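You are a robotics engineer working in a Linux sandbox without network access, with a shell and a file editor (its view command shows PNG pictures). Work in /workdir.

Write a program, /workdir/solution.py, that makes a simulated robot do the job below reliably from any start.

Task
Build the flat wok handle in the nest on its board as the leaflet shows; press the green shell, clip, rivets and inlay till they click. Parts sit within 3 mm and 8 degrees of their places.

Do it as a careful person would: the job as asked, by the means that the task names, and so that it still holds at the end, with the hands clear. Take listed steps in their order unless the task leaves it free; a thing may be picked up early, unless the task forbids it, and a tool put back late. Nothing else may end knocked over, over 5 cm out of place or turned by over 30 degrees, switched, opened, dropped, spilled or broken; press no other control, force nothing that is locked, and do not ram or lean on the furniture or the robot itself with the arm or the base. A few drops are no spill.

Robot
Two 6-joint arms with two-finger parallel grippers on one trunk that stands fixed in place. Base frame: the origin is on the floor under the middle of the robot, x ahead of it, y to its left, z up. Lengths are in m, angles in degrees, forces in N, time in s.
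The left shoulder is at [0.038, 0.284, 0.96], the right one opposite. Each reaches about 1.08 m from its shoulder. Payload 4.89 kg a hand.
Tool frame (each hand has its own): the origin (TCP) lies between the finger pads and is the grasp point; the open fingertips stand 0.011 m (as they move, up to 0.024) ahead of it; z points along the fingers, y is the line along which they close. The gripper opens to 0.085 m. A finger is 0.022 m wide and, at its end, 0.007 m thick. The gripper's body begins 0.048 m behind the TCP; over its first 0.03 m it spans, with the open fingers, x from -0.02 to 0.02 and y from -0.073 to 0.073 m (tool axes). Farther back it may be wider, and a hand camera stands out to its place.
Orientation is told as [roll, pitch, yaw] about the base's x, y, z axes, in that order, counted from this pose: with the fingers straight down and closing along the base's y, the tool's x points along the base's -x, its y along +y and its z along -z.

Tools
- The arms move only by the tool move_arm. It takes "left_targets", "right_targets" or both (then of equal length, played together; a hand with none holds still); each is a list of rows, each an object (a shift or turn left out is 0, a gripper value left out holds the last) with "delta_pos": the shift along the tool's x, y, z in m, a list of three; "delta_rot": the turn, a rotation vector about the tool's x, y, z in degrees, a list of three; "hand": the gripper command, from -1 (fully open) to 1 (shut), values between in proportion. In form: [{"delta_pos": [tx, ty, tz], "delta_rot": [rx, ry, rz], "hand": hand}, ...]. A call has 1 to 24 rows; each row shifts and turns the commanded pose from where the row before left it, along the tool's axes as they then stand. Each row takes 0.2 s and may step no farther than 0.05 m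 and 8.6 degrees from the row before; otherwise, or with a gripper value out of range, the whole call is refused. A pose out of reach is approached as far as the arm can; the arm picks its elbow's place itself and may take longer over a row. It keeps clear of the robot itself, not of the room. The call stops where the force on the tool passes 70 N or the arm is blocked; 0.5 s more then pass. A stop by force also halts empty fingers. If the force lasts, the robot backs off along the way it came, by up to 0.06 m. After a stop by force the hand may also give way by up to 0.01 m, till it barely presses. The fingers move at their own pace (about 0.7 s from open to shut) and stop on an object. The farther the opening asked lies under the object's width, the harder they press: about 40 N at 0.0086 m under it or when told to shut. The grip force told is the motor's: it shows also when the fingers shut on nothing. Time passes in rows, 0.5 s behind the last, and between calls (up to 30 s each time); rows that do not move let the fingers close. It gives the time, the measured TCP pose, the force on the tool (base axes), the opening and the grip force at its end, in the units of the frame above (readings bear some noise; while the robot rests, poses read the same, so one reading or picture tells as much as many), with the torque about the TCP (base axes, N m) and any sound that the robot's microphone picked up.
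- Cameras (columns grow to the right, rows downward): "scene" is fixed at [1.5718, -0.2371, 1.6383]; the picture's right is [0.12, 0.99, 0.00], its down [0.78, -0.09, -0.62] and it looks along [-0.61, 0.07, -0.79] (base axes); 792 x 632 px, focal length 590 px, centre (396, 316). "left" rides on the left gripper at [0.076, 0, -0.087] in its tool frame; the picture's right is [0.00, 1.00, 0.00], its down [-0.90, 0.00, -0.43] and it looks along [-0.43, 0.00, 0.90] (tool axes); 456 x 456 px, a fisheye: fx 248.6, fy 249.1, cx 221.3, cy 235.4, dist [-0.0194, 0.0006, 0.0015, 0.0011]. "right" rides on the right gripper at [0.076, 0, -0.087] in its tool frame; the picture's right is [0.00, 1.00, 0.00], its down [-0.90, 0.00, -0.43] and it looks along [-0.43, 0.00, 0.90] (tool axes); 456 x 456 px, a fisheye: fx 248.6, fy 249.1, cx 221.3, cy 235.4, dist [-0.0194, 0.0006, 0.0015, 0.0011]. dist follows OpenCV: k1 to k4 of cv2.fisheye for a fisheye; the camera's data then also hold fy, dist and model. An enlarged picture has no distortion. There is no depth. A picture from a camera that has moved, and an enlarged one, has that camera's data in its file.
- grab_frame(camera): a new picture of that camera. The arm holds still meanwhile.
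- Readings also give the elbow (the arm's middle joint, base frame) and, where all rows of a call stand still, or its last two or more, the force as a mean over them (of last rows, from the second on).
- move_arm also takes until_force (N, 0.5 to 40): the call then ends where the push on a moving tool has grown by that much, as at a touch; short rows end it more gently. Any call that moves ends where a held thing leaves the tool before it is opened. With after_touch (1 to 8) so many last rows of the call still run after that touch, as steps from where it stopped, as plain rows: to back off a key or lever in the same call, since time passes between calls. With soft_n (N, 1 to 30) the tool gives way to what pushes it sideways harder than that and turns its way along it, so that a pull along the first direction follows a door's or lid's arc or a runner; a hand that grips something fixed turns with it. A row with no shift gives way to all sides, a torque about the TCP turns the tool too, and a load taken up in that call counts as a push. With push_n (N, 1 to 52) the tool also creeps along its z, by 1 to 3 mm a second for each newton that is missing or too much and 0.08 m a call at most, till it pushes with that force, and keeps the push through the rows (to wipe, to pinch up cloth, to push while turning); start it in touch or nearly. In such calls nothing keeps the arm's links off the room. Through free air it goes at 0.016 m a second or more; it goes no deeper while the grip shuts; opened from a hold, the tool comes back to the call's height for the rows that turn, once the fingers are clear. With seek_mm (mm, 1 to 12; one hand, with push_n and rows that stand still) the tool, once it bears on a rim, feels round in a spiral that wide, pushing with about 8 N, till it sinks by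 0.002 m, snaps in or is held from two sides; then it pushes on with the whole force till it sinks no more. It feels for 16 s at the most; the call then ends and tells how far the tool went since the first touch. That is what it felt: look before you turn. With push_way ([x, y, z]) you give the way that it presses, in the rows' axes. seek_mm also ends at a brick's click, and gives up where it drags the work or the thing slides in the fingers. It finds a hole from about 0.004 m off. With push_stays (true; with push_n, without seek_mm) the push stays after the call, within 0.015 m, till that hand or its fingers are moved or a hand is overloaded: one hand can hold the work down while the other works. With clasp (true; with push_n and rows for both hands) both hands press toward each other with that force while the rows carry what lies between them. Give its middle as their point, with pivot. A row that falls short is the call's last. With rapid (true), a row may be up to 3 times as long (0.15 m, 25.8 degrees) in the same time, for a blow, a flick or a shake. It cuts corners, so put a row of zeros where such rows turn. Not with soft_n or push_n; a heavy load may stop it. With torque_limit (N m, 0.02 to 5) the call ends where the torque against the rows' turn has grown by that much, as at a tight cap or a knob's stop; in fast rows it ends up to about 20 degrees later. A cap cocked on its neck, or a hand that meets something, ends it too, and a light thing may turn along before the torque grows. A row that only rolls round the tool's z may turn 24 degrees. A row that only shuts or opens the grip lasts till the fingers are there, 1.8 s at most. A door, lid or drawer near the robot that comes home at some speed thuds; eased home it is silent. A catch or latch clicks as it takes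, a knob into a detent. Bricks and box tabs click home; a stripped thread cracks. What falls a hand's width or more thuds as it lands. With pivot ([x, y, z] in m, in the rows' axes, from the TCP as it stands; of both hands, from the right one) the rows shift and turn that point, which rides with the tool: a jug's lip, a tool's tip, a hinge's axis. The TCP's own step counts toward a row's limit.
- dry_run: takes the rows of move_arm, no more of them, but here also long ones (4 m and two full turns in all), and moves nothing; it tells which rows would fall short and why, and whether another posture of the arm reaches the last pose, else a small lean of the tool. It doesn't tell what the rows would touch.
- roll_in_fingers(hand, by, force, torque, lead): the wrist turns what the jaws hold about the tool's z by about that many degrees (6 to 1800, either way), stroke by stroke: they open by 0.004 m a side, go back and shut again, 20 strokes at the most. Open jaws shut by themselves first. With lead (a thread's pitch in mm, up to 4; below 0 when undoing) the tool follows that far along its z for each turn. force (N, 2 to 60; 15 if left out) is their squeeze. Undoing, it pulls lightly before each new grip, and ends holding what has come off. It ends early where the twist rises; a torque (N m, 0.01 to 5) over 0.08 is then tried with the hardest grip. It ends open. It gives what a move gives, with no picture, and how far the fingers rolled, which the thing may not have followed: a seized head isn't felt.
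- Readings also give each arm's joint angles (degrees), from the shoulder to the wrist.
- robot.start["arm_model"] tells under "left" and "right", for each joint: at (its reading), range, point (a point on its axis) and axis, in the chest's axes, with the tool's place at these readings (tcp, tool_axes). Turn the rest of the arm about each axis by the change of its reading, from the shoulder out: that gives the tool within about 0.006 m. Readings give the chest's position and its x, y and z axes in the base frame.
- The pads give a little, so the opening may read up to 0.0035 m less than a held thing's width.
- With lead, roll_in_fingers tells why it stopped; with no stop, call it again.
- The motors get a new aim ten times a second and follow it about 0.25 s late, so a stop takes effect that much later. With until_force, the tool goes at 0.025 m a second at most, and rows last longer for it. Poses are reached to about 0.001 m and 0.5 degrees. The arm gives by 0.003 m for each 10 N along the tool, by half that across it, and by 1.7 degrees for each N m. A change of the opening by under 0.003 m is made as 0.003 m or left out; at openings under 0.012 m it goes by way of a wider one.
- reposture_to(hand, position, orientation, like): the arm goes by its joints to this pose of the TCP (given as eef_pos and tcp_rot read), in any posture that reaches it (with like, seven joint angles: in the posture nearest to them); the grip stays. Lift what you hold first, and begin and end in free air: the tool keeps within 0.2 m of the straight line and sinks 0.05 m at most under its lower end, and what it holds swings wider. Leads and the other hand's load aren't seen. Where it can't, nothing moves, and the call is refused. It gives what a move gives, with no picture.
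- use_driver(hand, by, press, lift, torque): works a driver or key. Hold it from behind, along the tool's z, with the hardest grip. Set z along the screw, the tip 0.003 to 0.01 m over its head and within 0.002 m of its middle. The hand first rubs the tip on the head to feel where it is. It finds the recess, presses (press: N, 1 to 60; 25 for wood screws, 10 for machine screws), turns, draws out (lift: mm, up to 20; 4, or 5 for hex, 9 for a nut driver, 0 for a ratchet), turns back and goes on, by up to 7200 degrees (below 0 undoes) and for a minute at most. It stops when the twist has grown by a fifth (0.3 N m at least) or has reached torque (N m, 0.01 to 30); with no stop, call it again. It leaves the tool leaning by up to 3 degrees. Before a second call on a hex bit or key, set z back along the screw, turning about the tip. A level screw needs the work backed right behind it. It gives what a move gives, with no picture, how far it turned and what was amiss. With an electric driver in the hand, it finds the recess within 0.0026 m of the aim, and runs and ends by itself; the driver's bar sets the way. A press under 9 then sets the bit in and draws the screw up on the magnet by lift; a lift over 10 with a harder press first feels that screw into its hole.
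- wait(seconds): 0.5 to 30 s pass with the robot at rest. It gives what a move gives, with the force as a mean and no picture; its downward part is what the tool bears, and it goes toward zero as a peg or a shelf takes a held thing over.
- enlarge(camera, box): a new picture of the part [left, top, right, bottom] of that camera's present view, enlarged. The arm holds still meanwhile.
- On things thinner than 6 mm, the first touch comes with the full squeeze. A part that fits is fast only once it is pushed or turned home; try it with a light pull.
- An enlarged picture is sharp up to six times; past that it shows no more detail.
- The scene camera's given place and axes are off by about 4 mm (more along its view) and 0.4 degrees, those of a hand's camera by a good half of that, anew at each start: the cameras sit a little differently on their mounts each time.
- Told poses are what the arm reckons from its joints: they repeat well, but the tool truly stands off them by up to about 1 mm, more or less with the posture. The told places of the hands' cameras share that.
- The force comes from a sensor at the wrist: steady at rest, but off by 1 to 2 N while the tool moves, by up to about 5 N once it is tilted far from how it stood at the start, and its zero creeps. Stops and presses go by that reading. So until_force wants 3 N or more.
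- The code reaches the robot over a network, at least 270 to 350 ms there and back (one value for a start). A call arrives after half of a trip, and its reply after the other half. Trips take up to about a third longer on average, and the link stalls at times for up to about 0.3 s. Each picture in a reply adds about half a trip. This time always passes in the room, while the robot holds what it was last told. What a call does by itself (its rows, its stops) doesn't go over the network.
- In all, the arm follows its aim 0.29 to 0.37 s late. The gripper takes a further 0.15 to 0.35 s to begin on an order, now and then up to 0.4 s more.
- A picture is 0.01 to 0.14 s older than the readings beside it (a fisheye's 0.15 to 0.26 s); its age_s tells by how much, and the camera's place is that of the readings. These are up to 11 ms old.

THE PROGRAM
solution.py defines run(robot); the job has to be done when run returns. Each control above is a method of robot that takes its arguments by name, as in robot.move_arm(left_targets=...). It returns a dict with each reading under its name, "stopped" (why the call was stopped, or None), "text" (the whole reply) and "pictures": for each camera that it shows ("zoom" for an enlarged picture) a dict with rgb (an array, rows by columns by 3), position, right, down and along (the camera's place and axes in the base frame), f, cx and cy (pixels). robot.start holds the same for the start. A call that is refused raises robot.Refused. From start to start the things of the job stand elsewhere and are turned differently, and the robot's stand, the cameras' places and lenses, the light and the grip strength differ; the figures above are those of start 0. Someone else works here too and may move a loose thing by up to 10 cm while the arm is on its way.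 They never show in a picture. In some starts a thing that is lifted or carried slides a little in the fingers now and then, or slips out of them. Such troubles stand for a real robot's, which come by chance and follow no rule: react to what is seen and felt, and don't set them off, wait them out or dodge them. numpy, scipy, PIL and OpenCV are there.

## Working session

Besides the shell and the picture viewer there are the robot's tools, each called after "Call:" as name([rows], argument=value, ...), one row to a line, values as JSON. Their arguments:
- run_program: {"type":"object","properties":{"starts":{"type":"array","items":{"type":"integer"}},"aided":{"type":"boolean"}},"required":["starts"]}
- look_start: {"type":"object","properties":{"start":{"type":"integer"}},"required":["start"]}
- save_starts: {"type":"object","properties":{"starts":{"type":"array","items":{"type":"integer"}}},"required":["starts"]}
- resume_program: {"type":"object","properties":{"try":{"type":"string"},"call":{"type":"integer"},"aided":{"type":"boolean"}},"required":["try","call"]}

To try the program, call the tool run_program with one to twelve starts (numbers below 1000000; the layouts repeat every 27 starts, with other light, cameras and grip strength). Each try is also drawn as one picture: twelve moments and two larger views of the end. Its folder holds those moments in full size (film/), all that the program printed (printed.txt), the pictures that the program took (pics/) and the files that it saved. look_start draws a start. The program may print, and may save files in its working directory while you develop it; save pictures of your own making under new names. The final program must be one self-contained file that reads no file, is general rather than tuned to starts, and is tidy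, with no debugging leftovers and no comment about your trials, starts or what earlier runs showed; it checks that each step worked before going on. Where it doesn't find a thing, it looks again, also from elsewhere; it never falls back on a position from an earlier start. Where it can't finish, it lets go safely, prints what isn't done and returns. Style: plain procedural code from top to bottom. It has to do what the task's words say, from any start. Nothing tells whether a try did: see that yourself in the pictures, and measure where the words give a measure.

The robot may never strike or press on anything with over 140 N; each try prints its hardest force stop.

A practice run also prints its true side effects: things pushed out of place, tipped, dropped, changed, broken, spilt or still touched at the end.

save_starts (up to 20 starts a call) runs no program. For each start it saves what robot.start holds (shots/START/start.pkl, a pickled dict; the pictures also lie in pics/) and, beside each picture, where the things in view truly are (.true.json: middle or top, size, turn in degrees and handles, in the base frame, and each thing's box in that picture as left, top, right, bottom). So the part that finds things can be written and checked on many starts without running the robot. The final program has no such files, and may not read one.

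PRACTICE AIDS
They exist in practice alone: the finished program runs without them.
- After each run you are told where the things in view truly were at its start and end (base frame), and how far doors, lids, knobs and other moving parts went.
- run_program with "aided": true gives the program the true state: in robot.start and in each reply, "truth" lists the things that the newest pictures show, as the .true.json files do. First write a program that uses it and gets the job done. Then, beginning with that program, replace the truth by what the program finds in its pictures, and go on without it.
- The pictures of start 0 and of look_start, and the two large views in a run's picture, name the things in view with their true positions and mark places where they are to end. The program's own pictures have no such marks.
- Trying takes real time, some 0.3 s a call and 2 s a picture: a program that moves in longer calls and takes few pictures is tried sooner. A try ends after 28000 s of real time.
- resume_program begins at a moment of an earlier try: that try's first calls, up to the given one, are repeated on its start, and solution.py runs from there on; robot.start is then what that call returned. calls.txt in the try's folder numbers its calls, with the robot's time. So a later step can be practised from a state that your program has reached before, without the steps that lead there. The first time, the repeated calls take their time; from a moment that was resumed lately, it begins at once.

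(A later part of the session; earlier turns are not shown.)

```bash
cd /workdir; cat src/h_work.py
```

```text
# ---------------------------------------------------------------- the steps of the leaflet

# Each part's place on the lower shell, in the leaflet's order.
PLACES = {'tang': shift(-63.3, 0, 4.1), 'white': shift(-50.8, 0, 12.75), 'balance': shift(7.2, 0, 11.1),
          'liner': shift(66.1, 0, 13.7), 'green': shift(0, 0, 9), 'clip': shift(-76.8, 0, 14.4),
          'rivet 1': shift(-64.05, 0, 23.4), 'rivet 2': shift(-38.05, 0, 23.4), 'inlay': shift(13, 0, 26.4)}
TITLES = {'tang': 'bracket tang', 'white': 'white heat block', 'balance': 'balance block', 'liner': 'brass hole liner',
          'green': 'green upper shell', 'clip': 'steel neck clip', 'rivet 1': 'first rivet', 'rivet 2': 'second rivet',
          'inlay': 'red grip inlay'}
# How far above its place a part can first meet something, and from where on it is surely guided.
ENTRY = {'tang': (10.5, 6), 'white': (7.6, 4), 'balance': (4.5, 2.2), 'liner': (4.5, 2.2), 'green': (9.5, 4),
         'clip': (20, 10), 'rivet': (8, 3), 'inlay': (2, 2.5)}
# The height over its origin at which a part is pressed.
PRESSED_AT = {'green': 14.4, 'clip': 10.9, 'rivet': 6.65, 'inlay': 3}
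# How far above its place a part that clicks may be let go.
LET_GO_ABOVE = {'green': 1, 'clip': 1, 'rivet': 3, 'inlay': 1.5}
SHELL_WIDTH = 36


def place_of(name):
    return STATE['poses']['lower'] @ PLACES[name]


def held_pose(hand):
    return STATE['aim'][hand] @ STATE['load']['pose']


def screened(views, name):
    """The views, with what the other parts and the load hide left out."""
    things = [(kind_of(other), T) for other, T in others_than(name).items()]
    if STATE['load'] is not None and STATE['load']['name'] != name:
        things.append((STATE['load']['kind'], held_pose(STATE['load']['hand'])))
    centre = STATE['poses'][name][:3, 3]
    screens = [planes @ inv(T) - [0, 0, 0, 0.4 * (kind != 'lower')] for kind, T in things
               if np.linalg.norm(T[:3, 3] - centre) < 160 and kind not in ('lower', 'green')
               for planes in MODELS[kind]['planes']]
    screens += [planes @ inv(T) for kind, T in things if kind == 'green' for planes in MODELS[kind]['planes'][:1]]
    return [dict(view, screens=view['screens'] + screens) for view in views]


def move_handle(move):
    """Notes that the handle has moved; if farther than its nest lets it, the board has slid with all that is on it."""
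    poses, built = STATE['poses'], ['lower'] + STATE['done']
    for name in built:
        poses[name] = move @ poses[name]
    if not is_near(poses['lower'], STATE['board'] @ NEST, 3, 2):
        slide = poses['lower'] @ inv(STATE['board'] @ NEST)
        for name in poses.keys() - built:
            if (np.abs(on_board(middle_of(kind_of(name), poses[name]))[:2]) < BOARD_HALF).all():
                poses[name] = slide @ poses[name]
        set_board(poses['lower'])


def refit_handle(views, play):
    """Finds the handle within about play mm; gives the views lined up with it, or None if they don't show it there."""
    base = 'green' if 'green' in STATE['done'] else 'lower'
    model, old, clear = MODELS[base], STATE['poses'][base], screened(views, base)
    spread = np.array([play, max(play, 1.5), 0.1, 0.1, 0.1, max(play / 4, 0.6)])
    T, score = settle(model, old, clear, spread, tries=int(3 + play))
    if score < (0.2 if play < 10 else 0.3):
        return None
    T, mended = fit(model, T, clear, stiffness_of(T, spread), (1, 0.7, 0.5), old, 0.5 if len(views) > 1 else 0.01)
    move_handle(on_level(T) @ inv(on_level(old)))
    return [dict(view, told=lined_up['told']) for view, lined_up in zip(views, mended)]


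def over_handle(name):
    x, y, _ = apply(inv(STATE['poses']['lower']), middle_of(kind_of(name), STATE['poses'][name]))
    return bool(abs(x) < 95 and abs(y) < 22)


def deviation(name, T):
    """How far the part at pose T is from its place: sideways and upward (mm), and turned (degrees)."""
    kind, place = kind_of(name), place_of(name)
    off = middle_of(kind, T) - middle_of(kind, place)
    turned = angle_between(T[:3, 2], place[:3, 2])
    if kind not in ROUND:
        turned = min(turn_between(pose, T) for pose in alike(kind, place))
    return np.hypot(*off[:2]), off[2], turned


def sunk(name, T):
    """Whether the part would be deeper in the handle than it can get."""
    _, y, z = apply(inv(place_of(name)) @ T, MIDDLE[kind_of(name)]) - MIDDLE[kind_of(name)]
    return abs(y) < 12 and z < -4


def close_views(name):
    """Two close views of where the part is thought to be; where that is on the handle, the handle is found anew."""
    kind = kind_of(name)
    centre, views, of_handle = middle_of(kind, STATE['poses'][name]), [], []
    x, y, _ = apply(inv(STATE['poses']['lower']), centre)
    behind_handle = abs(x) < 110 and 15 < y < 42
    stations = [(along, 0.15 if behind_handle else -0.35, 1) for along in (-0.45, 0.45)]
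    hand = min(SIDE, key=lambda hand: 3 * (hand != STATE['busy']) + sum(
        min(viewpoint(hand, centre, STATE['board'][:3, :3] @ toward, 190)[1], 20) for toward in stations))
    for toward in stations:
        look_from(hand, centre, toward, 190)
        views.append(take_view(hand, apply(STATE['poses'][name], MODELS[kind]['vertices']), 28))
        if over_handle(name) and kind != 'green':
            of_handle.append(take_view(hand, apply(STATE['poses']['lower'], SHELL_BOX), 14))
    if not of_handle:
        return views
    if refit_handle(of_handle, 6) is None:
        refit_handle(heap_views(*ROUND_HANDLE), 30)
    return refit_handle(views, 0.7) or views


def confirm(name, again=True):
    """Says whether a close look finds the part where it is thought to be; one that is well off is looked at again."""
    kind, views = kind_of(name), close_views(name)
    T = expected = STATE['poses'][name]
    middle, on_handle, clear = on_board(middle_of(kind, T))[:2], over_handle(name), screened(views, name)
    area = ROUND_HANDLE if on_handle else (middle - 25, middle + 25)
    if on_handle:
        place = min(alike(kind, place_of(name)), key=lambda pose: turn_between(pose, T))
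        starts = [T, place] + ends_swapped(kind, T)
        fits = ranked(name, [settle(MODELS[kind], pose, clear, (3, 3, 4, 6, 6, 5)) for pose in starts], clear)
        T, score = best_of(result for result in fits if not sunk(name, result[0]))
    else:
        T, score = examine(kind, T, views, 4, 10)
        score *= credit(kind, T, views)
        if kind in ROUND or score < FOUND[kind] + 0.05:
            T, score = best_of([(T, score)] + search(name, views, *area))
    if score < FOUND[kind] + 0.05 or on_handle and deviation(name, T)[0] > 4:
        heaped = [(pose, seen - 0.04) for pose, seen in search_heap(name, clear, *area) if seen > FOUND[kind]]
        T, score = best_of([(T, score)] + heaped)
    if score < FOUND[kind] * (0.75 if on_handle else 1):
        return False
    STATE['poses'][name] = T
    if again and np.linalg.norm(middle_of(kind, T) - middle_of(kind, expected)) > 12:
        return confirm(name, False)
    return True


def forget(name):
    """Gives up the part's pose, but for the spot round which to look for it first."""
    if name in STATE['poses']:
        STATE['last seen'] = on_board(middle_of(kind_of(name), STATE['poses'].pop(name)))[:2]


def one_confirmed(name, fits):
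    """Says whether a close look finds the part at one of the two best fits."""
    for T, score in fits[:2]:
        STATE['poses'][name] = T
        if score > 0.2 and confirm(name):
            return True
        del STATE['poses'][name]
    return False


def found_flat(name, low, high, stations):
    return one_confirmed(name, search(name, bench_views(low, high, stations), low, high))


def found_heaped(name, low, high):
    return one_confirmed(name, search_heap(name, heap_views(low, high), low, high))


def locate(name):
    """Finds the part's exact pose: where it is thought to be, else flat on the bench, in its place or on a heap."""
    if name in STATE['poses'] and confirm(name):
        return
    forget(name)
    spot = STATE['last seen']
    loose = [on_board(apply(T, MODELS[kind_of(other)]['vertices']))[:, :2] for other, T in STATE['poses'].items()
             if not over_handle(other) and kind_of(other) not in ROUND]
    found = (found_flat(name, spot - 120, spot + 120, STATIONS[0])
             or found_flat(name, BENCH_LOW, BENCH_HIGH, STATIONS[0])
             or one_confirmed(name, [(place_of(name), 1)])
             or found_heaped(name, *ROUND_HANDLE)
             or found_heaped(name, spot - 60, spot + 60)
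             or any(found_flat(name, *area) for area in [(BENCH_LOW, BENCH_HIGH, STATIONS[1])] + FAR_AREAS)
             or any(found_heaped(name, corners.min(0) - 15, corners.max(0) + 15) for corners in loose + FIXTURES))
    if not found:
        raise Missing('it was not found')


def creep(hand, goal, force, slow):
    """Moves straight to the goal, slowly over the last so many mm, till something is touched; gives the mm left."""
    start = STATE['aim'][hand]
    way = start[:3, 3] - goal[:3, 3]
    length = np.linalg.norm(way)
    stops = np.linspace(min(slow, length), 0, int(min(slow, length) / 1.2) + 2)
    poses = [shift(*left * unit(way)) @ goal for left in stops[int(slow >= length):]]
    if follow(hand, poses, 12, until_force=force):
        return 0
    return float((STATE['aim'][hand][:3, 3] - goal[:3, 3]) @ unit(way))


def nudge(hand, way):
    return follow(hand, [shift(*way) @ STATE['aim'][hand]])


def still_held():
    load = STATE['load']
    return not load['lost'] and (load['width'] < 6 or jaw_gap(load['hand']) > load['width'] - 4.5)


def let_go(hand, opening):
    """Opens the fingers, notes where the load was left, and backs away from it."""
    load = STATE['load']
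    if load is not None:
        STATE['poses'][load['name']] = held_pose(hand)
        if not still_held():
            forget(load['name'])
        STATE['load'] = None
    set_opening(hand, opening)
    nudge(hand, 35 * unit(Z - STATE['aim'][hand][:3, 2]))


def pick_up(name, plan):
    """Takes the part as planned, after a last look from just above it."""
    hand, kind = plan['hand'], kind_of(name)
    model, grip = MODELS[kind], plan['aside'] @ plan['grip']
    STATE['tried'].append(plan['from'] @ grip)
    set_opening(hand, plan['opening'])
    travel(hand, plan['from'] @ grip @ shift(0, 0, -STAND_OFF))
    views = screened([take_view(hand, apply(plan['from'], model['vertices']), 10)], name)
    T, score = settle(model, plan['from'], views, (2.2, 2.2, 0.8, 0.3, 0.3, 2))
    if score < 0.45 * FOUND[kind] or np.linalg.norm(T[:3, 3] - plan['from'][:3, 3]) > 4:
        raise Trouble('it is no longer where it was seen')
    STATE['poses'][name] = T
    follow(hand, [T @ grip @ shift(0, 0, -STAND_OFF + 12)])
    left = creep(hand, T @ grip, 5, 9)
    if left > 3:
        raise Trouble('a finger met something on its way down')
    if STATE['reading']['stopped']:
        nudge(hand, (0.8 + tip_ahead(plan['width']) - tip_ahead(plan['opening'])) * Z)
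        left += 1
    set_opening(hand, max(plan['width'] - 9, 0))
    pose = inv(plan['grip'] @ shift(0, 0, -left))
    STATE['load'] = {'name': name, 'kind': kind, 'hand': hand, 'width': plan['width'], 'pose': pose, 'gripped': pose,
                     'taken at': STATE['aim'][hand], 'opening': plan['opening'], 'lost': False}
    del STATE['poses'][name]
    if not still_held() or jaw_gap(hand) > plan['width'] + 3 or not nudge(hand, 14 * Z):
        raise Trouble('the fingers did not get hold of it')
    STATE['tried'].pop()


def refit_load(view):
    """Finds how the load sits in the fingers; it has slid in them only if it clearly shows elsewhere in the picture.

    The pads let a part slide far more readily than turn, so a turn needs the more support the larger it is.
    """
    load = STATE['load']
    model, tool = MODELS[load['kind']], STATE['aim'][load['hand']]
    gripped, tilt = tool @ load['gripped'], 0.5 if load['kind'] == 'rivet' else 3
    T, score = settle(model, gripped, [view], (2, 0.3, 0.4, 0.5, tilt, 0.5), tool)
    slides = [settle(model, gripped, [view], (2.5, 0.5, 6, 1, k * tilt, 1), tool, tries)
              for k, tries in ((0.5, 5), (4, 12))]
    slid, better = best_of((pose, seen - 0.015 * max(turn_between(gripped, pose) - 1.5, 0)) for pose, seen in slides)
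    before, after = (apply(pose, model['vertices']) for pose in (gripped, slid))
    in_sight = np.linalg.norm(cross(after - before, unit(before - camera_pose(view)[:3, 3])), axis=1).max()
    if better > score + 0.07 and in_sight > 1.5:
        T, score, load['gripped'] = slid, better, inv(tool) @ slid
    if score < 0.2:
        raise Trouble('it is not seen in the fingers')
    load['pose'] = inv(tool) @ T


def tool_for(goal):
    """The tool's pose that has the load at the goal pose, if the arm stays clear of the bench there."""
    load = STATE['load']
    tool = goal @ inv(load['pose'])
    if arm_clearance(load['hand'], tool, FIXED_MAP) < 3:
        raise Trouble('it has turned too far in the fingers')
    return tool


def bring(goal, height):
    """Carries the load to so many mm over the goal pose, and looks at both."""
    load = STATE['load']
    hand, vertices = load['hand'], MODELS[load['kind']]['vertices']
    travel(hand, shift(0, 0, height) @ goal @ inv(load['pose']))
    view = take_view(hand, np.vstack([apply(held_pose(hand), vertices), apply(goal, vertices)]), 18)
    refit_load(view)
    return view


def set_down(plan):
    """Puts the load down on the board, for a better grasp."""
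    hand = plan['hand']
    bring(plan['to'], 25)
    above = tool_for(shift(0, 0, 15) @ plan['to'])
    follow(hand, [above])
    creep(hand, shift(0, 0, -18) @ above, 4, 10)
    let_go(hand, plan['opening'])


def look_past_load(hand):
    """Sees where the handle is from beside it, away from the bench's edge, for a load that hides it from above."""
    shell, load = STATE['poses']['lower'], STATE['load']
    above = shift(0, 0, 75) @ place_of(load['name']) @ inv(load['pose'])
    tools = np.array([above @ shift(back, side, 0) for back in (-25, 0) for side in (60, -60)])
    costs = solve_arm(hand, tools)['cost'] + [0, 0, 1, 1] + 3 * (on_board(tools[:, :3, 3])[:, 1] < NEST[1, 3])
    if np.isfinite(costs.min()):
        travel(hand, tools[np.argmin(costs)])
        refit_handle([take_view(hand, apply(shell, SHELL_BOX), 5)], 6)


def line_up(place):
    """Brings the load to a pose in the handle's frame, by what the camera shows of both."""
    load = STATE['load']
    hand = load['hand']
    wanted = tool_for(STATE['poses']['lower'] @ place)
    follow(hand, [shift(0, 0, max(STATE['aim'][hand][2, 3] - wanted[2, 3], 0)) @ wanted, wanted])
    for _ in range(3):
        view = take_view(hand, apply(held_pose(hand), MODELS[load['kind']]['vertices']), 22)
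        refit_load(view)
        if load['kind'] != 'green':
            refit_handle([view], 0.7)
        goal = STATE['poses']['lower'] @ place
        if is_near(held_pose(hand), goal, 2.5, 0.8):
            error = (goal - held_pose(hand))[:3, 3] * [1, 1, 0]
            if np.abs(error).max() > 0.55:
                nudge(hand, np.round(error))
            return
        follow(hand, [tool_for(goal)])


def lower_load(hand, level):
    """Lowers the load till it touches, 1 mm under that level at most; gives how far above the level it is."""
    height = held_pose(hand)[2, 3] - level
    return creep(hand, shift(0, 0, -height - 1) @ STATE['aim'][hand], 7, height + 1) - 1


def feel_for_seat(hand, level):
    """Lets the load, which bears on a rim, feel round for its way in; gives how far above the level it ends."""
    before = held_pose(hand)[2, 3] - level
    send(hand, [{}] * 2, push_n=9, seek_mm=3, push_way=(-STATE['aim'][hand][2, :3]).tolist())
    STATE['aim'][hand] = tool_pose(hand)
    left = held_pose(hand)[2, 3] - level
    return lower_load(hand, level) if 2.5 < left < before - 5 else left


def straddle(hand, clip):
    """Takes the clip's legs past the handle's edges: rolled for the first, drawn against that edge, and levelled.

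    Feeling round on the edge instead would roll the handle out of its nest.
    """
    ways = []
    for s in (1, -1):
        rolled = turned_about(np.array([0, s * 18.45, -10.9]), X, -10 * s)
        steps = [shift(0, 1.6 * s, 0) @ rolled, shift(0, 1.6 * s, -6.5) @ rolled, shift(0, -0.9 * s, -6.5) @ rolled,
                 shift(0, -0.9 * s, -6.5), shift(0, 0, -8)]
        ways.append(clip @ steps @ inv(STATE['load']['pose']))
    costs = [solve_arm(hand, way)['cost'].max() - min(arm_clearance(hand, way[1], FIXED_MAP), 30) for way in ways]
    follow(hand, ways[np.argmin(costs)], 2, until_force=6)


def insert(name, plan):
    """Lowers the load into its place on the handle."""
    hand, kind = plan['hand'], kind_of(name)
    entry, guided = ENTRY[kind]
    place = inv(STATE['poses']['lower']) @ plan['to']
    if kind == 'green':
        look_past_load(hand)
        travel(hand, shift(0, 0, entry + 25) @ STATE['poses']['lower'] @ place @ inv(STATE['load']['pose']))
    elif refit_handle([bring(plan['to'], entry + 25)], 1.5) is None:
        raise Trouble('the handle is not where it was')
    for dx, dy in ((0, 0), (0, 1), (0, -1), (1.2, 0), (-1.2, 0)):
        line_up(shift(dx, dy, entry + 4) @ place)
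        if kind == 'clip':
            straddle(hand, STATE['poses']['lower'] @ shift(dx, dy, entry + 4) @ place)
        left = lower_load(hand, plan['to'][2, 3])
        if guided <= left < entry + 3 and kind != 'clip' and still_held():
            left = feel_for_seat(hand, plan['to'][2, 3])
        if not still_held():
            raise Trouble('it slipped out of the fingers')
        if left < guided:
            return let_go(hand, plan['release'])
        nudge(hand, max(entry + 4 - left, 2) * Z)
    raise Trouble('it does not go into its place')


def spare_spots(name):
    """Places on the board (its frame) with much room round them."""
    free = np.abs(survey_map(others_than(name))['exact']) < 0.5
    room = cv2.distanceTransform(np.uint8(free), cv2.DIST_L2, 3)
    x, y = np.indices(room.shape) + MAP_CORNER[:, None, None]
    score = np.minimum(room, RADIUS[kind_of(name)] + 35) - 0.03 * np.hypot(x, y + 10)
    return [np.r_[cell + MAP_CORNER, 0] for cell in peaks(np.where(free, score, -np.inf), 2, 50)]


def spare_poses(name):
    """Lists of poses on the board from which the part is easier to grip, the best list first.

    A rivet gives the fingers a deep hold for setting it upright only where it lies on its rim and its tip.
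    """
    kind = kind_of(name)
    spots = [STATE['board'] @ shift(*spot) @ turn(Z, way) for spot in spare_spots(name) for way in range(0, 360, 30)]
    spins = (np.eye(4), HALF_TURN) if kind in ROUND else (np.eye(4),)
    sideways = [rest for rest, _ in USUAL_RESTS[kind] + OTHER_RESTS[kind] if abs(rest[2, 2]) < 0.75]
    best, others = ([turn(Y, 68)], [turn(Y, 94), turn(Y, 115)]) if kind == 'rivet' else ([np.eye(4)], sideways)
    best, others = ([lowered_to(kind, spot @ rest @ shift(*-MIDDLE[kind]), 0) @ spin
                     for spot, rest, spin in product(spots, rests, spins)] for rests in (best, others))
    handy = [[T for T in poses if T[2, 2] > 0.9 or angle_between(T[:3, 2] * [1, 1, 0], -X) < 62]
             for poses in (best, others)]
    return [handy[0], best, handy[1], others] if kind == 'rivet' else [best, handy[1], others]


def drag(name):
    """Draws a part that cannot be gripped to where it has more room, with the shut fingertips on its top."""
    kind, maps = kind_of(name), survey_map(others_than(name))
    points = apply(STATE['poses'][name], MODELS[kind]['edges'][:, :3])
    top, bottom = points[points[:, 2] > points[:, 2].max() - 1].mean(0), height_of(kind, STATE['poses'][name])
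    room = cv2.distanceTransform(np.uint8((maps['exact'] < bottom + 2) & (maps['exact'] > -20)), cv2.DIST_L2, 3)
    gains = [(min(map_at(room, points + 5 * way).min(), 4) + min(map_at(room, points + 14 * way).min(), 12)
              - 0.1 * np.linalg.norm(on_board(top + 14 * way)[:2]), way) for way in circle(0, 0, 0, 1)]
    way = max(gains, key=lambda gain: gain[0])[1]
    start, stroke = (top - 4 * way, 16 * way) if kind in ROUND else (top, 25 * way)
    tools, tip = VIEW_AXES.copy(), box(-11, 11, -6.5, 6.5, tip_ahead(0), tip_ahead(0))
    for tool in tools:
        corners = apply(tool, tip)
        tool[:3, 3] = start - corners[corners[:, 2] < corners[:, 2].min() + 1].mean(0)
    own = (angle_between(tools[:, :3, 2], -Z) / 15) ** 2 + 3 * (tools[:, :3, 1] @ way) ** 2
    costs = np.array([solve_arm(hand, tools)['cost'] + own + (hand != STATE['busy']) for hand in SIDE])
    for h, i in zip(*np.unravel_index(np.argsort(costs, None)[:np.isfinite(costs).sum()], costs.shape)):
        hand, ends = list(SIDE)[h], (tools[i], shift(*stroke) @ tools[i])
        if all(heights_above(maps['near'], apply(T, hand_points(0)[0])).min() > 0.8
               and body_cost(hand, T, 0, maps) < 9 for T in ends):
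            break
    else:
        raise Trouble('there is no way to grip it')
    set_opening(hand, 0)
    travel(hand, shift(0, 0, 14) @ tools[i])
    creep(hand, shift(0, 0, -2) @ tools[i], 3, 10)
    follow(hand, [shift(*stroke) @ STATE['aim'][hand]], 2, push_n=4)
    STATE['aim'][hand] = tool_pose(hand)
    STATE['poses'][name] = shift(*stroke * (0.5 if kind in ROUND else 1)) @ STATE['poses'][name]
    nudge(hand, 30 * Z)


def move_part(name, limit):
    """Takes the part to its place, or else to where it can be gripped for that, at a cost under the limit."""
    kind, best = kind_of(name), None
    aims = [(-1, alike(kind, place_of(name)), LET_GO_ABOVE.get(kind, 0.3))]
    aims += [(rank, goals, 1) for rank, goals in enumerate(spare_poses(name))]
    for (rank, goals, short), aside in product(aims, (0, 3.7 if kind in ROUND else 1.2)):
        toll = (8 + 4 * rank + 15 * (rank >= STATE['detour']) if rank >= 0 else 0) + 6 * (aside > 0)
        plan = choose_grasp(name, goals, short, aside, min(limit - toll, 35)) if toll < limit else None
        if plan is not None:
            best, limit = dict(plan, rank=rank), plan['cost'] + toll
    if best is None and over_handle(name):
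        raise Trouble('there is no way to grip it')
    if best is None:
        return drag(name)
    pick_up(name, best)
    if best['rank'] < 0:
        return insert(name, best)
    set_down(best)
    STATE['detour'] = best['rank']


def square_up():
    """Pinches both shells at the neck, so that the green one lies flush on the lower one and the clip will fit."""
    maps = survey_map({name: T for name, T in STATE['poses'].items() if not over_handle(name)})
    tools = np.array([STATE['poses']['lower'] @ shift(x, 0, 3 + tip_ahead(SHELL_WIDTH)) @ DOWN
                      for x in (-58, -48, -68)])
    costs, rooms = finger_costs(tools, finger_outlines(SHELL_WIDTH), maps, PICK_COSTS)
    costs = costs + reach_costs(tools, 10) + np.array([hand != STATE['busy'] for hand in SIDE])[:, None, None]
    if np.isfinite(costs.min()):
        h, flip, i = np.unravel_index(np.argmin(costs), costs.shape)
        hand, tool, opening = list(SIDE)[h], tools[i] @ turn(Z, 180 * flip), SHELL_WIDTH + 2 * rooms[i]
        set_opening(hand, opening)
        travel(hand, shift(0, 0, 35) @ tool)
        if creep(hand, tool, 5, 24) < 2.5:
            set_opening(hand, SHELL_WIDTH - 9)
        let_go(hand, opening)


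def press(name):
    """Presses the part home with the shut fingertips, harder if it does not click.

    The arm strays outward as it gives under the load, so the push leans a little toward the shoulder.
    """
    kind = kind_of(name)
    if kind == 'green':
        square_up()
    top = apply(STATE['poses'][name], PRESSED_AT[kind] * Z)
    heading = STATE['poses']['lower'][:3, :3]
    tools = np.array([shift(*top) @ frame(*heading.T, ORIGIN) @ turn(Z, yaw) @ DOWN @ shift(0, 0, -tip_ahead(0))
                      for yaw in ((0, 180) if kind in ('green', 'inlay') else (0, 90, 180, 270))])
    costs = {(hand, i): cost + (hand != STATE['busy']) + np.abs(solve_arm(hand, tools[i])['angles'][3]) / 200
             for hand in SIDE for i, cost in enumerate(solve_arm(hand, tools)['cost'])}
    hand, i = min(costs, key=costs.get)
    set_opening(hand, 0)
    travel(hand, shift(0, 0, 14) @ tools[i])
    creep(hand, shift(0, 0, -4) @ tools[i], 4, 10)
    way = unit(0.12 * unit((STATE['shoulder'][hand] - top) * [1, 1, 0]) - Z) @ tools[i, :3, :3]
    for force in (24, 38):
        if not STATE['clicked']:
            send(hand, [{}] * 8, push_n=force, push_way=way.tolist())
    STATE['aim'][hand] = tool_pose(hand)
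    nudge(hand, 30 * Z)


def put_back(load):
    """Lowers the load till it rests: where it was taken, else on a free spot of the board, else where it is."""
    hand, taken = load['hand'], load['taken at']
    part = taken @ load['pose']
    middle = middle_of(load['kind'], part)
    spots = [lowered_to(load['kind'], shift(*apply(STATE['board'], spot) - middle) @ part, 0)
             for spot in spare_spots(load['name'])]
    for rest in [part] + spots:
        try:
            travel(hand, shift(0, 0, 20) @ rest @ inv(load['pose']))
        except Trouble:
            if not still_held():
                return
            continue
        creep(hand, shift(0, 0, -2) @ rest @ inv(load['pose']), 4, 12)
        return
    creep(hand, shift(0, 0, BENCH_HEIGHT - held_pose(hand)[2, 3] - 20) @ STATE['aim'][hand], 4, 0)


def recover():
    """Brings the busy hand back to free air, with its load put down."""
    hand, load = STATE['busy'], STATE['load']
    if hand is None:
        return
    if load is not None and still_held() and not is_near(STATE['aim'][hand], load['taken at'], 3, 3):
        put_back(load)
    let_go(hand, STATE['opening'][hand] if load is None else load['opening'])


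def fit_part(name):
    """Does one step of the leaflet, and sees that it is done."""
    kind, presses, troubles, misses = kind_of(name), 0, 0, 0
    STATE.update({'clicked': False, 'tried': [], 'detour': np.inf, 'last seen': np.zeros(2)})
    for attempt in range(16):
        try:
            if troubles == 2:
                troubles = 0
                refit_handle(heap_views(*ROUND_HANDLE), 30)
                survey([other for other in PLACES if other not in STATE['done'] + [name]])
                forget(name)
            locate(name)
            sideways, upward, turned = deviation(name, STATE['poses'][name])
            if STATE['clicked'] and sideways < 8 and upward < 4 and turned < 12:
                return
            STATE['clicked'] = False
            if kind not in PRESSED_AT and sideways < 2.2 and upward < 1.5 and turned < 5:
                return
            if kind in PRESSED_AT and sideways < 2.2 and upward < 7 and turned < 8 and presses < 2:
                presses += 1
                press(name)
            else:
                presses = 0
                move_part(name, 32 if attempt % 3 < 2 else 60)
        except Trouble as trouble:
            print('The %s: %s.' % (TITLES[name], trouble))
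            troubles, misses = troubles + 1, misses + isinstance(trouble, Missing)
            recover()
            if misses == 3:
                break
    raise Trouble('the %s could not be fitted' % TITLES[name])


def note_done(name):
    """From the green shell on, the handle is known by that shell, which hides the lower one."""
    STATE['done'].append(name)
    if name == 'green':
        STATE['poses']['lower'] = on_level(STATE['poses']['green'])
        STATE['poses']['green'] = place_of('green')


def run(robot):
    begin(robot)
    try:
        park('left')
        far_view = find_shell()
        calibrate('left', [])
        set_board(calibrate('right', [far_view]))
        survey(PLACES)
        for name in PLACES:
            fit_part(name)
            note_done(name)
    except Trouble as trouble:
        missing = ', '.join(TITLES[name] for name in PLACES if name not in STATE['done'])
        print('Stopped: %s. Not done: %s.' % (trouble, missing))
        recover()
    if STATE['busy'] is not None:
        try:
            park(STATE['busy'])
        except Trouble:
            nudge(STATE['busy'], 100 * Z)
```

```bash
cd /workdir; cat src/f_find.py
```

```text
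# ---------------------------------------------------------------- finding the loose parts

# How each kind can lie: the turn that lays it so, and the span of headings that look different.
USUAL_RESTS = {'inlay': [(turn(X, 0), 180)], 'green': [(turn(X, 0), 360)], 'white': [(turn(X, 0), 180)],
               'balance': [(turn(X, 0), 180)], 'tang': [(turn(X, 0), 360)],
               'clip': [(turn(Y, 90), 360), (turn(X, 0), 180)], 'liner': [(turn(X, 0), 1), (turn(Y, 90), 360)],
               'rivet': [(turn(Y, 94), 360), (turn(Y, 67), 360), (turn(Y, 180), 1)]}
OTHER_RESTS = {'inlay': [(turn(X, 180), 180), (turn(X, 90), 180)],
               'green': [(turn(X, a), 360) for a in (180, 90, -90)],
               'white': [(turn(X, 90), 180), (turn(Y, 90), 180)], 'balance': [(turn(X, 90), 180), (turn(Y, 90), 180)],
               'tang': [(turn(Y, -20) @ turn(X, 180), 360), (turn(Y, -90), 360),
                        (turn(X, 46), 360), (turn(X, -46), 360)],
               'clip': [(turn(X, 180), 180), (turn(X, 90), 360)], 'liner': [(turn(X, 180), 1)], 'rivet': []}
# The support from which a part counts as found, in the order in which the parts are best told apart.
FOUND = {'inlay': 0.5, 'green': 0.28, 'liner': 0.42, 'rivet': 0.37,
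         'white': 0.48, 'tang': 0.37, 'balance': 0.4, 'clip': 0.48}
# The colour that a part shows inside its outline, and the share of it that leaves no doubt.
FILLS = {'inlay': ('red', 0.55), 'green': ('green', 0.55), 'liner': ('brass', 0.55), 'rivet': ('black', 0.5),
         'white': ('bright', 0.7), 'tang': ('bright', 0.7), 'balance': ('bright', 0.7), 'clip': ('bright', 0.3)}
CORES = {kind: np.vstack([0.85 * surface_points(v, 4) + 0.15 * v.mean(0) for v in model['solids']])
         for kind, model in MODELS.items()}
ROUND, TWO_WAY, HALF_TURN = ('liner', 'rivet'), ('white', 'balance', 'clip', 'inlay'), turn(Z, 180)
MIDDLE = {kind: (model['vertices'].min(0) + model['vertices'].max(0)) / 2 for kind, model in MODELS.items()}
RADIUS = {kind: np.linalg.norm(model['vertices'] - MIDDLE[kind], axis=1).max() for kind, model in MODELS.items()}
BENCH_LOW, BENCH_HIGH = np.array([-345, -150]), np.array([295, 165])
FAR_LOW, FAR_HIGH = np.array([-620, -150]), np.array([380, 260])
ROUND_HANDLE = NEST[:2, 3] - [111, 36], NEST[:2, 3] + [99, 36]
FIXTURES = [np.vstack(GROUND[2:])[:, :2]]
STATIONS = ((-0.45, -0.25, 1), (0.3, -0.3, 1)), ((-0.3, 0.15, 1), (0, -0.6, 1))
FAR_AREAS = [(np.array([x0, FAR_LOW[1]]), np.array([x1, FAR_HIGH[1]]), STATIONS[k])
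             for x0, x1, k in ((-430, -60, 0), (-80, FAR_HIGH[0], 1), (FAR_LOW[0], -400, 0))]


def middle_of(kind, T):
    return apply(T, MIDDLE[kind])


def turned_about(point, axis, degrees):
    return shift(*point) @ turn(axis, degrees) @ shift(*-point)


def others_than(name):
    return {other: T for other, T in STATE['poses'].items() if other != name}


def height_of(kind, T):
    """How far the part's lowest point is over the board."""
    return on_board(apply(T, MODELS[kind]['vertices']))[:, 2].min()


def lowered_to(kind, T, level):
    """T, raised or lowered till the part's lowest point is at that height over the board."""
    return shift(0, 0, level - height_of(kind, T)) @ T


def dropped(kind, T):
    """T, raised or lowered till the part touches the board or the bench."""
    return shift(0, 0, -heights_above(GROUND_MAP, apply(T, MODELS[kind]['edges'][:, :3])).min()) @ T


def levelled(kind, T):
    """T, turned about the part's middle into the nearest ways in which it can lie on a level top."""
    up = T[2, :3]
    ups = np.array([rest[2, :3] for rest, _ in USUAL_RESTS[kind] + OTHER_RESTS[kind]])
    if kind in ROUND:
        ups = np.c_[np.outer(np.hypot(ups[:, 0], ups[:, 1]), unit(up[:2])), ups[:, 2]]
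    elif kind in TWO_WAY:
        ups = np.unique(np.round(np.vstack([ups, ups * [-1, -1, 1]]), 6), axis=0)
    nearest = ups[np.argmax(ups @ up)]
    return [turned_about(middle_of(kind, T), np.cross(now, Z), angle_between(now, Z)) @ T
            for now in ups[angle_between(ups, nearest) < 30] @ T[:3, :3].T]


def either_way_up(kind, poses):
    """The poses, and for a part whose outline is the same upside down also these."""
    return poses + [T @ turn(X, 180) for T in poses if kind in ('liner', 'inlay')]


def ends_swapped(kind, T):
    """The poses, end for end, that the green shell at T is easily taken for: by its outline, or by its frame."""
    return [T @ shift(x, 0, 0) @ HALF_TURN for x in (0, 26) if kind == 'green']


def examine(kind, T, views, off, twist, doubt=0.5):
    """The pose of a part that lies within about off mm and twist degrees of T, and the support for it."""
    model, flats, middle = MODELS[kind], levelled(kind, T), on_board(middle_of(kind, T))
    beyond = np.abs(middle[:2]) - BOARD_HALF
    possible = {0: beyond.max() < off + 2, -BOARD_THICKNESS: beyond.max() > -off}
    starts = [lowered_to(kind, flat, level) for flat in flats for level in possible if possible[level]]
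    if kind == 'inlay' and dropped(kind, flats[0])[2, 3] > starts[0][2, 3] + 1:
        starts.append(dropped(kind, flats[0]))
    best, score = best_of(settle(model, start, views, (off, off, 0.3, 0.3, 0.3, twist))
                          for start in either_way_up(kind, starts))
    rim = -off < beyond.max() < RADIUS[kind] + off or -8 < beyond.max() < 0
    if rim or score < doubt:
        outward = STATE['board'][:3, :2] @ (np.sign(middle[:2]) * (beyond == beyond.max()))
        leaning = [dropped(kind, turned_about(middle_of(kind, T), np.cross(Z, outward), tilt) @ flats[0])
                   for tilt in (15, 30)]
        for start in [T] + (leaning if rim else []):
            pose, tilted = settle(model, start, views, (off, off, 3, 7, 7, twist), tries=5)
            tilted -= 0.04 + 0.02 * max(abs(dropped(kind, pose)[2, 3] - pose[2, 3]) - 2, 0)
            if tilted > score:
                best, score = pose, tilted
    if kind == 'inlay':
        by_stripes = [best @ shift(STRIPE_PITCH * k, 0, 0) for k in range(-4, 5)]
        best = max(by_stripes, key=lambda pose: support(model, pose, views, 1.2))
        return settle(model, best, views, (1, 1, 0.3, 0.3, 0.3, 1), tries=1)
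    return best_of([(best, score)] + [settle(model, pose, views, (2, 2, 0.3, 0.3, 0.3, 1), tries=2)
                                      for pose in ends_swapped(kind, best)])


def free_spots(name, low, high):
    """A grid of places on the board and bench (board frame), and which of them no other part is known to take."""
    low, high = np.maximum(low, FAR_LOW), np.minimum(high, FAR_HIGH)
    x, y = np.meshgrid(np.arange(low[0], high[0], 3), np.arange(low[1], high[1], 3), indexing='ij')
    beside_board = (np.abs(x) >= BOARD_HALF[0]) | (np.abs(y) >= BOARD_HALF[1])
    spots = np.stack([x, y, -BOARD_THICKNESS * beside_board], -1)
    others = height_map(solids_of(others_than(name)))
    return spots, heights_above(others, apply(STATE['board'], spots)) > 0


def lies_of(kind, rests):
    """The part's poses in these rests at all headings, with its middle at the origin."""
    return [turn(Z, heading) @ rest @ shift(*-MIDDLE[kind])
            for rest, span in rests for heading in np.arange(0, span, min(300 / RADIUS[kind], 20))]


def sweep_score(kind, sums):
    return sums[0] / (sums[1] + 2 * RADIUS[kind])


def colour_near(kind, view, points):
    """Which of the points have the part's colour close by in the view."""
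    size = int((13 if kind == 'clip' else 6) * view['f'] / np.linalg.norm(points.mean(0) - camera_pose(view)[:3, 3]))
    patches = cv2.GaussianBlur(likeness(view, MODELS[kind]['colour']), (0, 0), 1)
    patches = cv2.dilate(patches, np.ones((2 * size + 1,) * 2, np.uint8))
    return sample(patches, project(view, points)[:, None])[:, 0] > 0.4


def proposals(name, views, low, high, rests, count, lean=None):
    """The poses between two corners (board frame) where the views look most like the part.

    With lean, the part is tilted that way, as it is where it lies half on the board and half on the bench.
    """
    kind = kind_of(name)
    model, (grid, free) = MODELS[kind], free_spots(name, low, high)
    if lean is not None:
        grid[..., 2] = -BOARD_THICKNESS
    spots = apply(STATE['board'], grid[free])
    sights, coloured = [], np.zeros(len(spots), bool)
    for view in views:
        inside = np.flatnonzero(in_picture(view, project(view, spots + 8 * Z), 0))
        inside = inside[~hidden(spots[inside], camera_pose(view)[:3, 3], view['screens'])]
        if len(inside):
            coloured[inside] |= colour_near(kind, view, spots[inside] + 8 * Z)
            sights.append((view, inside))
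    sights = [(view, inside[coloured[inside]]) for view, inside in sights if coloured[inside].any()]
    if not sights or not rests:
        return []
    axes = STATE['board'] if lean is None else STATE['board'] @ lean
    lies = [shift(*-axes[:3, 3]) @ lowered_to(kind, axes @ lie, 0) for lie in lies_of(kind, rests)]
    best, turns = np.full(len(spots), -np.inf), np.zeros(len(spots), int)
    for i, lie in enumerate(lies):
        sums = np.zeros((2, len(spots)))
        for view, inside in sights:
            centre = spots[inside].mean(0)
            sums[:, inside] += sweep(model, shift(*centre) @ lie, view, spots[inside] - centre, 1.8, 40)
        scores = np.where(coloured, sweep_score(kind, sums), -np.inf)
        turns[scores > best], best = i, np.maximum(best, scores)
    table, index = np.full(free.shape, -np.inf), np.zeros(free.shape, int)
    table[free], index[free] = best, np.arange(len(spots))
    return [shift(*spots[index[cell]]) @ lies[turns[index[cell]]]
            for cell in peaks(table, count, 4) if table[cell] > 0.75 * table.max()]


def views_of(kind, T, views):
    return [view for view in views if in_picture(view, project(view, apply(T, MODELS[kind]['vertices']))).mean() > 0.3]


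def twins_of(name):
    """The kinds and poses of the other parts of that part's colour."""
    return [(kind_of(other), T) for other, T in others_than(name).items()
            if MODELS[kind_of(other)]['colour'] == MODELS[kind_of(name)]['colour']]


def credit(kind, T, views, behind=()):
    """How far (0 to 1) the part's colour fills its outline at pose T, leaving out where these solids are behind it."""
    (colour, enough), points = FILLS[kind], apply(T, CORES[kind])
    found = total = 0
    for view in views:
        pixels, eye = project(view, points), camera_pose(view)[:3, 3]
        shown = in_picture(view, pixels) & ~hidden(points, eye, view['screens'])
        shown &= ~hidden(2 * points - eye, eye, behind)
        found, total = found + sample(likeness(view, colour), pixels[None])[0] @ shown, total + shown.sum()
    return ramp(found / (total + 0.1 * len(points)), 0.4 * enough, enough)


def ranked(name, fits, views):
    """The fits, weighed by their colour, with the best first, but for those that lie on another part of that colour."""
    kind, twins = kind_of(name), twins_of(name)
    taken = np.reshape([middle_of(*twin) for twin in twins], (-1, 3))
    behind = [planes @ inv(T) for other, T in twins for planes in MODELS[other]['planes']]
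    fits = [(T, score * credit(kind, T, views, behind)) for T, score in fits
            if (np.linalg.norm(taken - middle_of(kind, T), axis=1) > 9).all()]
    return sorted(fits, key=lambda result: -result[1])


def search(name, views, low, high):
    """Likely poses of the part in the views between two corners (board frame) with their support, the best first."""
    kind = kind_of(name)
    starts = proposals(name, views, low, high, USUAL_RESTS[kind], 3)
    fits = [examine(kind, T, views_of(kind, T, views), 3, 10, 0.3) for T in starts]
    if best_of(ranked(name, fits, views))[1] < FOUND[kind] + 0.05:
        starts = proposals(name, views, low, high, OTHER_RESTS[kind], 2)
        for outward in (X, -X, Y, -Y):
            edge, half = outward[:2] * (BOARD_HALF + 3), np.where(outward[:2], 15, BOARD_HALF + 15)
            starts += proposals(name, views, np.maximum(low, edge - half), np.minimum(high, edge + half),
                                USUAL_RESTS[kind][:1], 1, turn(np.cross(Z, outward), 22))
        fits += [examine(kind, T, views_of(kind, T, views), 3, 10, 0.3) for T in starts]
    fits = ranked(name, fits, views)
    for view in views:
        view.update(likeness={}, maps={})
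    return fits


def search_heap(name, views, low, high):
    """Likely poses, the best first, of a part that lies on or leans against things between two corners of the board."""
    kind, board = kind_of(name), STATE['board']
    model, heights = MODELS[kind], survey_map(others_than(name))['exact']
    centre, (x, y) = np.r_[(low + high) / 2, 25], (high - low) / 2
    offsets = np.mgrid[-x:x + 1:3, -y:y + 1:3, :1].reshape(3, -1).T @ board[:3, :3].T
    offsets = offsets[np.any([colour_near(kind, view, apply(board, centre) + offsets + lift * Z)
                              for view in views for lift in (-20, -5, 10)], axis=0)]
    if not len(offsets):
        return []
    tilts = [np.eye(4)] + [turn(axis, angle) for axis in circle(0, 0, 0, 1, 8) for angle in (24, 48)]
    guesses, points = [], model['edges'][::len(model['edges']) // 50, :3]
    for tilt, lie in product(tilts, lies_of(kind, USUAL_RESTS[kind] + OTHER_RESTS[kind])):
        T = board @ shift(*centre) @ tilt @ lie
        resting = offsets - heights_above(heights, offsets[:, None] + apply(T, points)).min(1)[:, None] * Z
        scores = sweep_score(kind, sum(sweep(model, T, view, resting, 1.8, 40) for view in views))
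        guesses.append((shift(*resting[np.argmax(scores)]) @ T, scores.max()))
    starts = [T for T, _ in ranked(name, sorted(guesses, key=lambda guess: -guess[1])[:300], views)[:10]]
    starts = either_way_up(kind, starts) + [swapped for T in starts[:3] for swapped in ends_swapped(kind, T)]
    fits = [settle(model, T, views, (3, 3, 4, 14, 14, 10)) for T in starts]
    fits = [(T, score) for T, score in fits if heights_above(heights, apply(T, points)).min() > -4]
    return ranked(name, fits, views)


def hand_for(point):
    return 'left' if point[1] > 150 else 'right'


def bench_views(low, high, stations):
    """Views that cover the bench between two corners (board frame) from each of the stations."""
    board, views = STATE['board'], []
    centre = apply(board, [*(low + high) / 2, 0])
    counts = np.ceil((high - low) / 245).astype(int)
    size = (high - low) / counts
    for toward in stations:
        look_from(hand_for(centre), centre, toward, 430, rays=(0, 8), facing=board[:3, 1])
        for tile in np.ndindex(*counts):
            (x0, y0), (x1, y1) = low + size * tile - 4, low + size * tile + size + 4
            views.append(take_view(hand_for(centre), apply(board, box(x0, x1, y0, y1, 0, 0))))
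    return views


def heap_views(low, high):
    """Two nearer views of all that lies between two corners (board frame)."""
    corners, views = apply(STATE['board'], box(low[0], high[0], low[1], high[1], 0, 14)), []
    centre = corners.mean(0)
    for toward in ((-0.3, -0.3, 1), (0.3, 0.1, 1)):
        look_from(hand_for(centre), centre, toward, 240)
        views.append(take_view(hand_for(centre), corners, 17))
    return views


def survey(names):
    """Finds roughly where these parts lie."""
    views = bench_views(BENCH_LOW, BENCH_HIGH, STATIONS[0])
    for name in names:
        STATE['poses'].pop(name, None)
    for name in sorted(names, key=lambda name: list(FOUND).index(kind_of(name))):
        T, score = best_of(search(name, views, BENCH_LOW, BENCH_HIGH))
        if score > 0.2:
            STATE['poses'][name] = T
```

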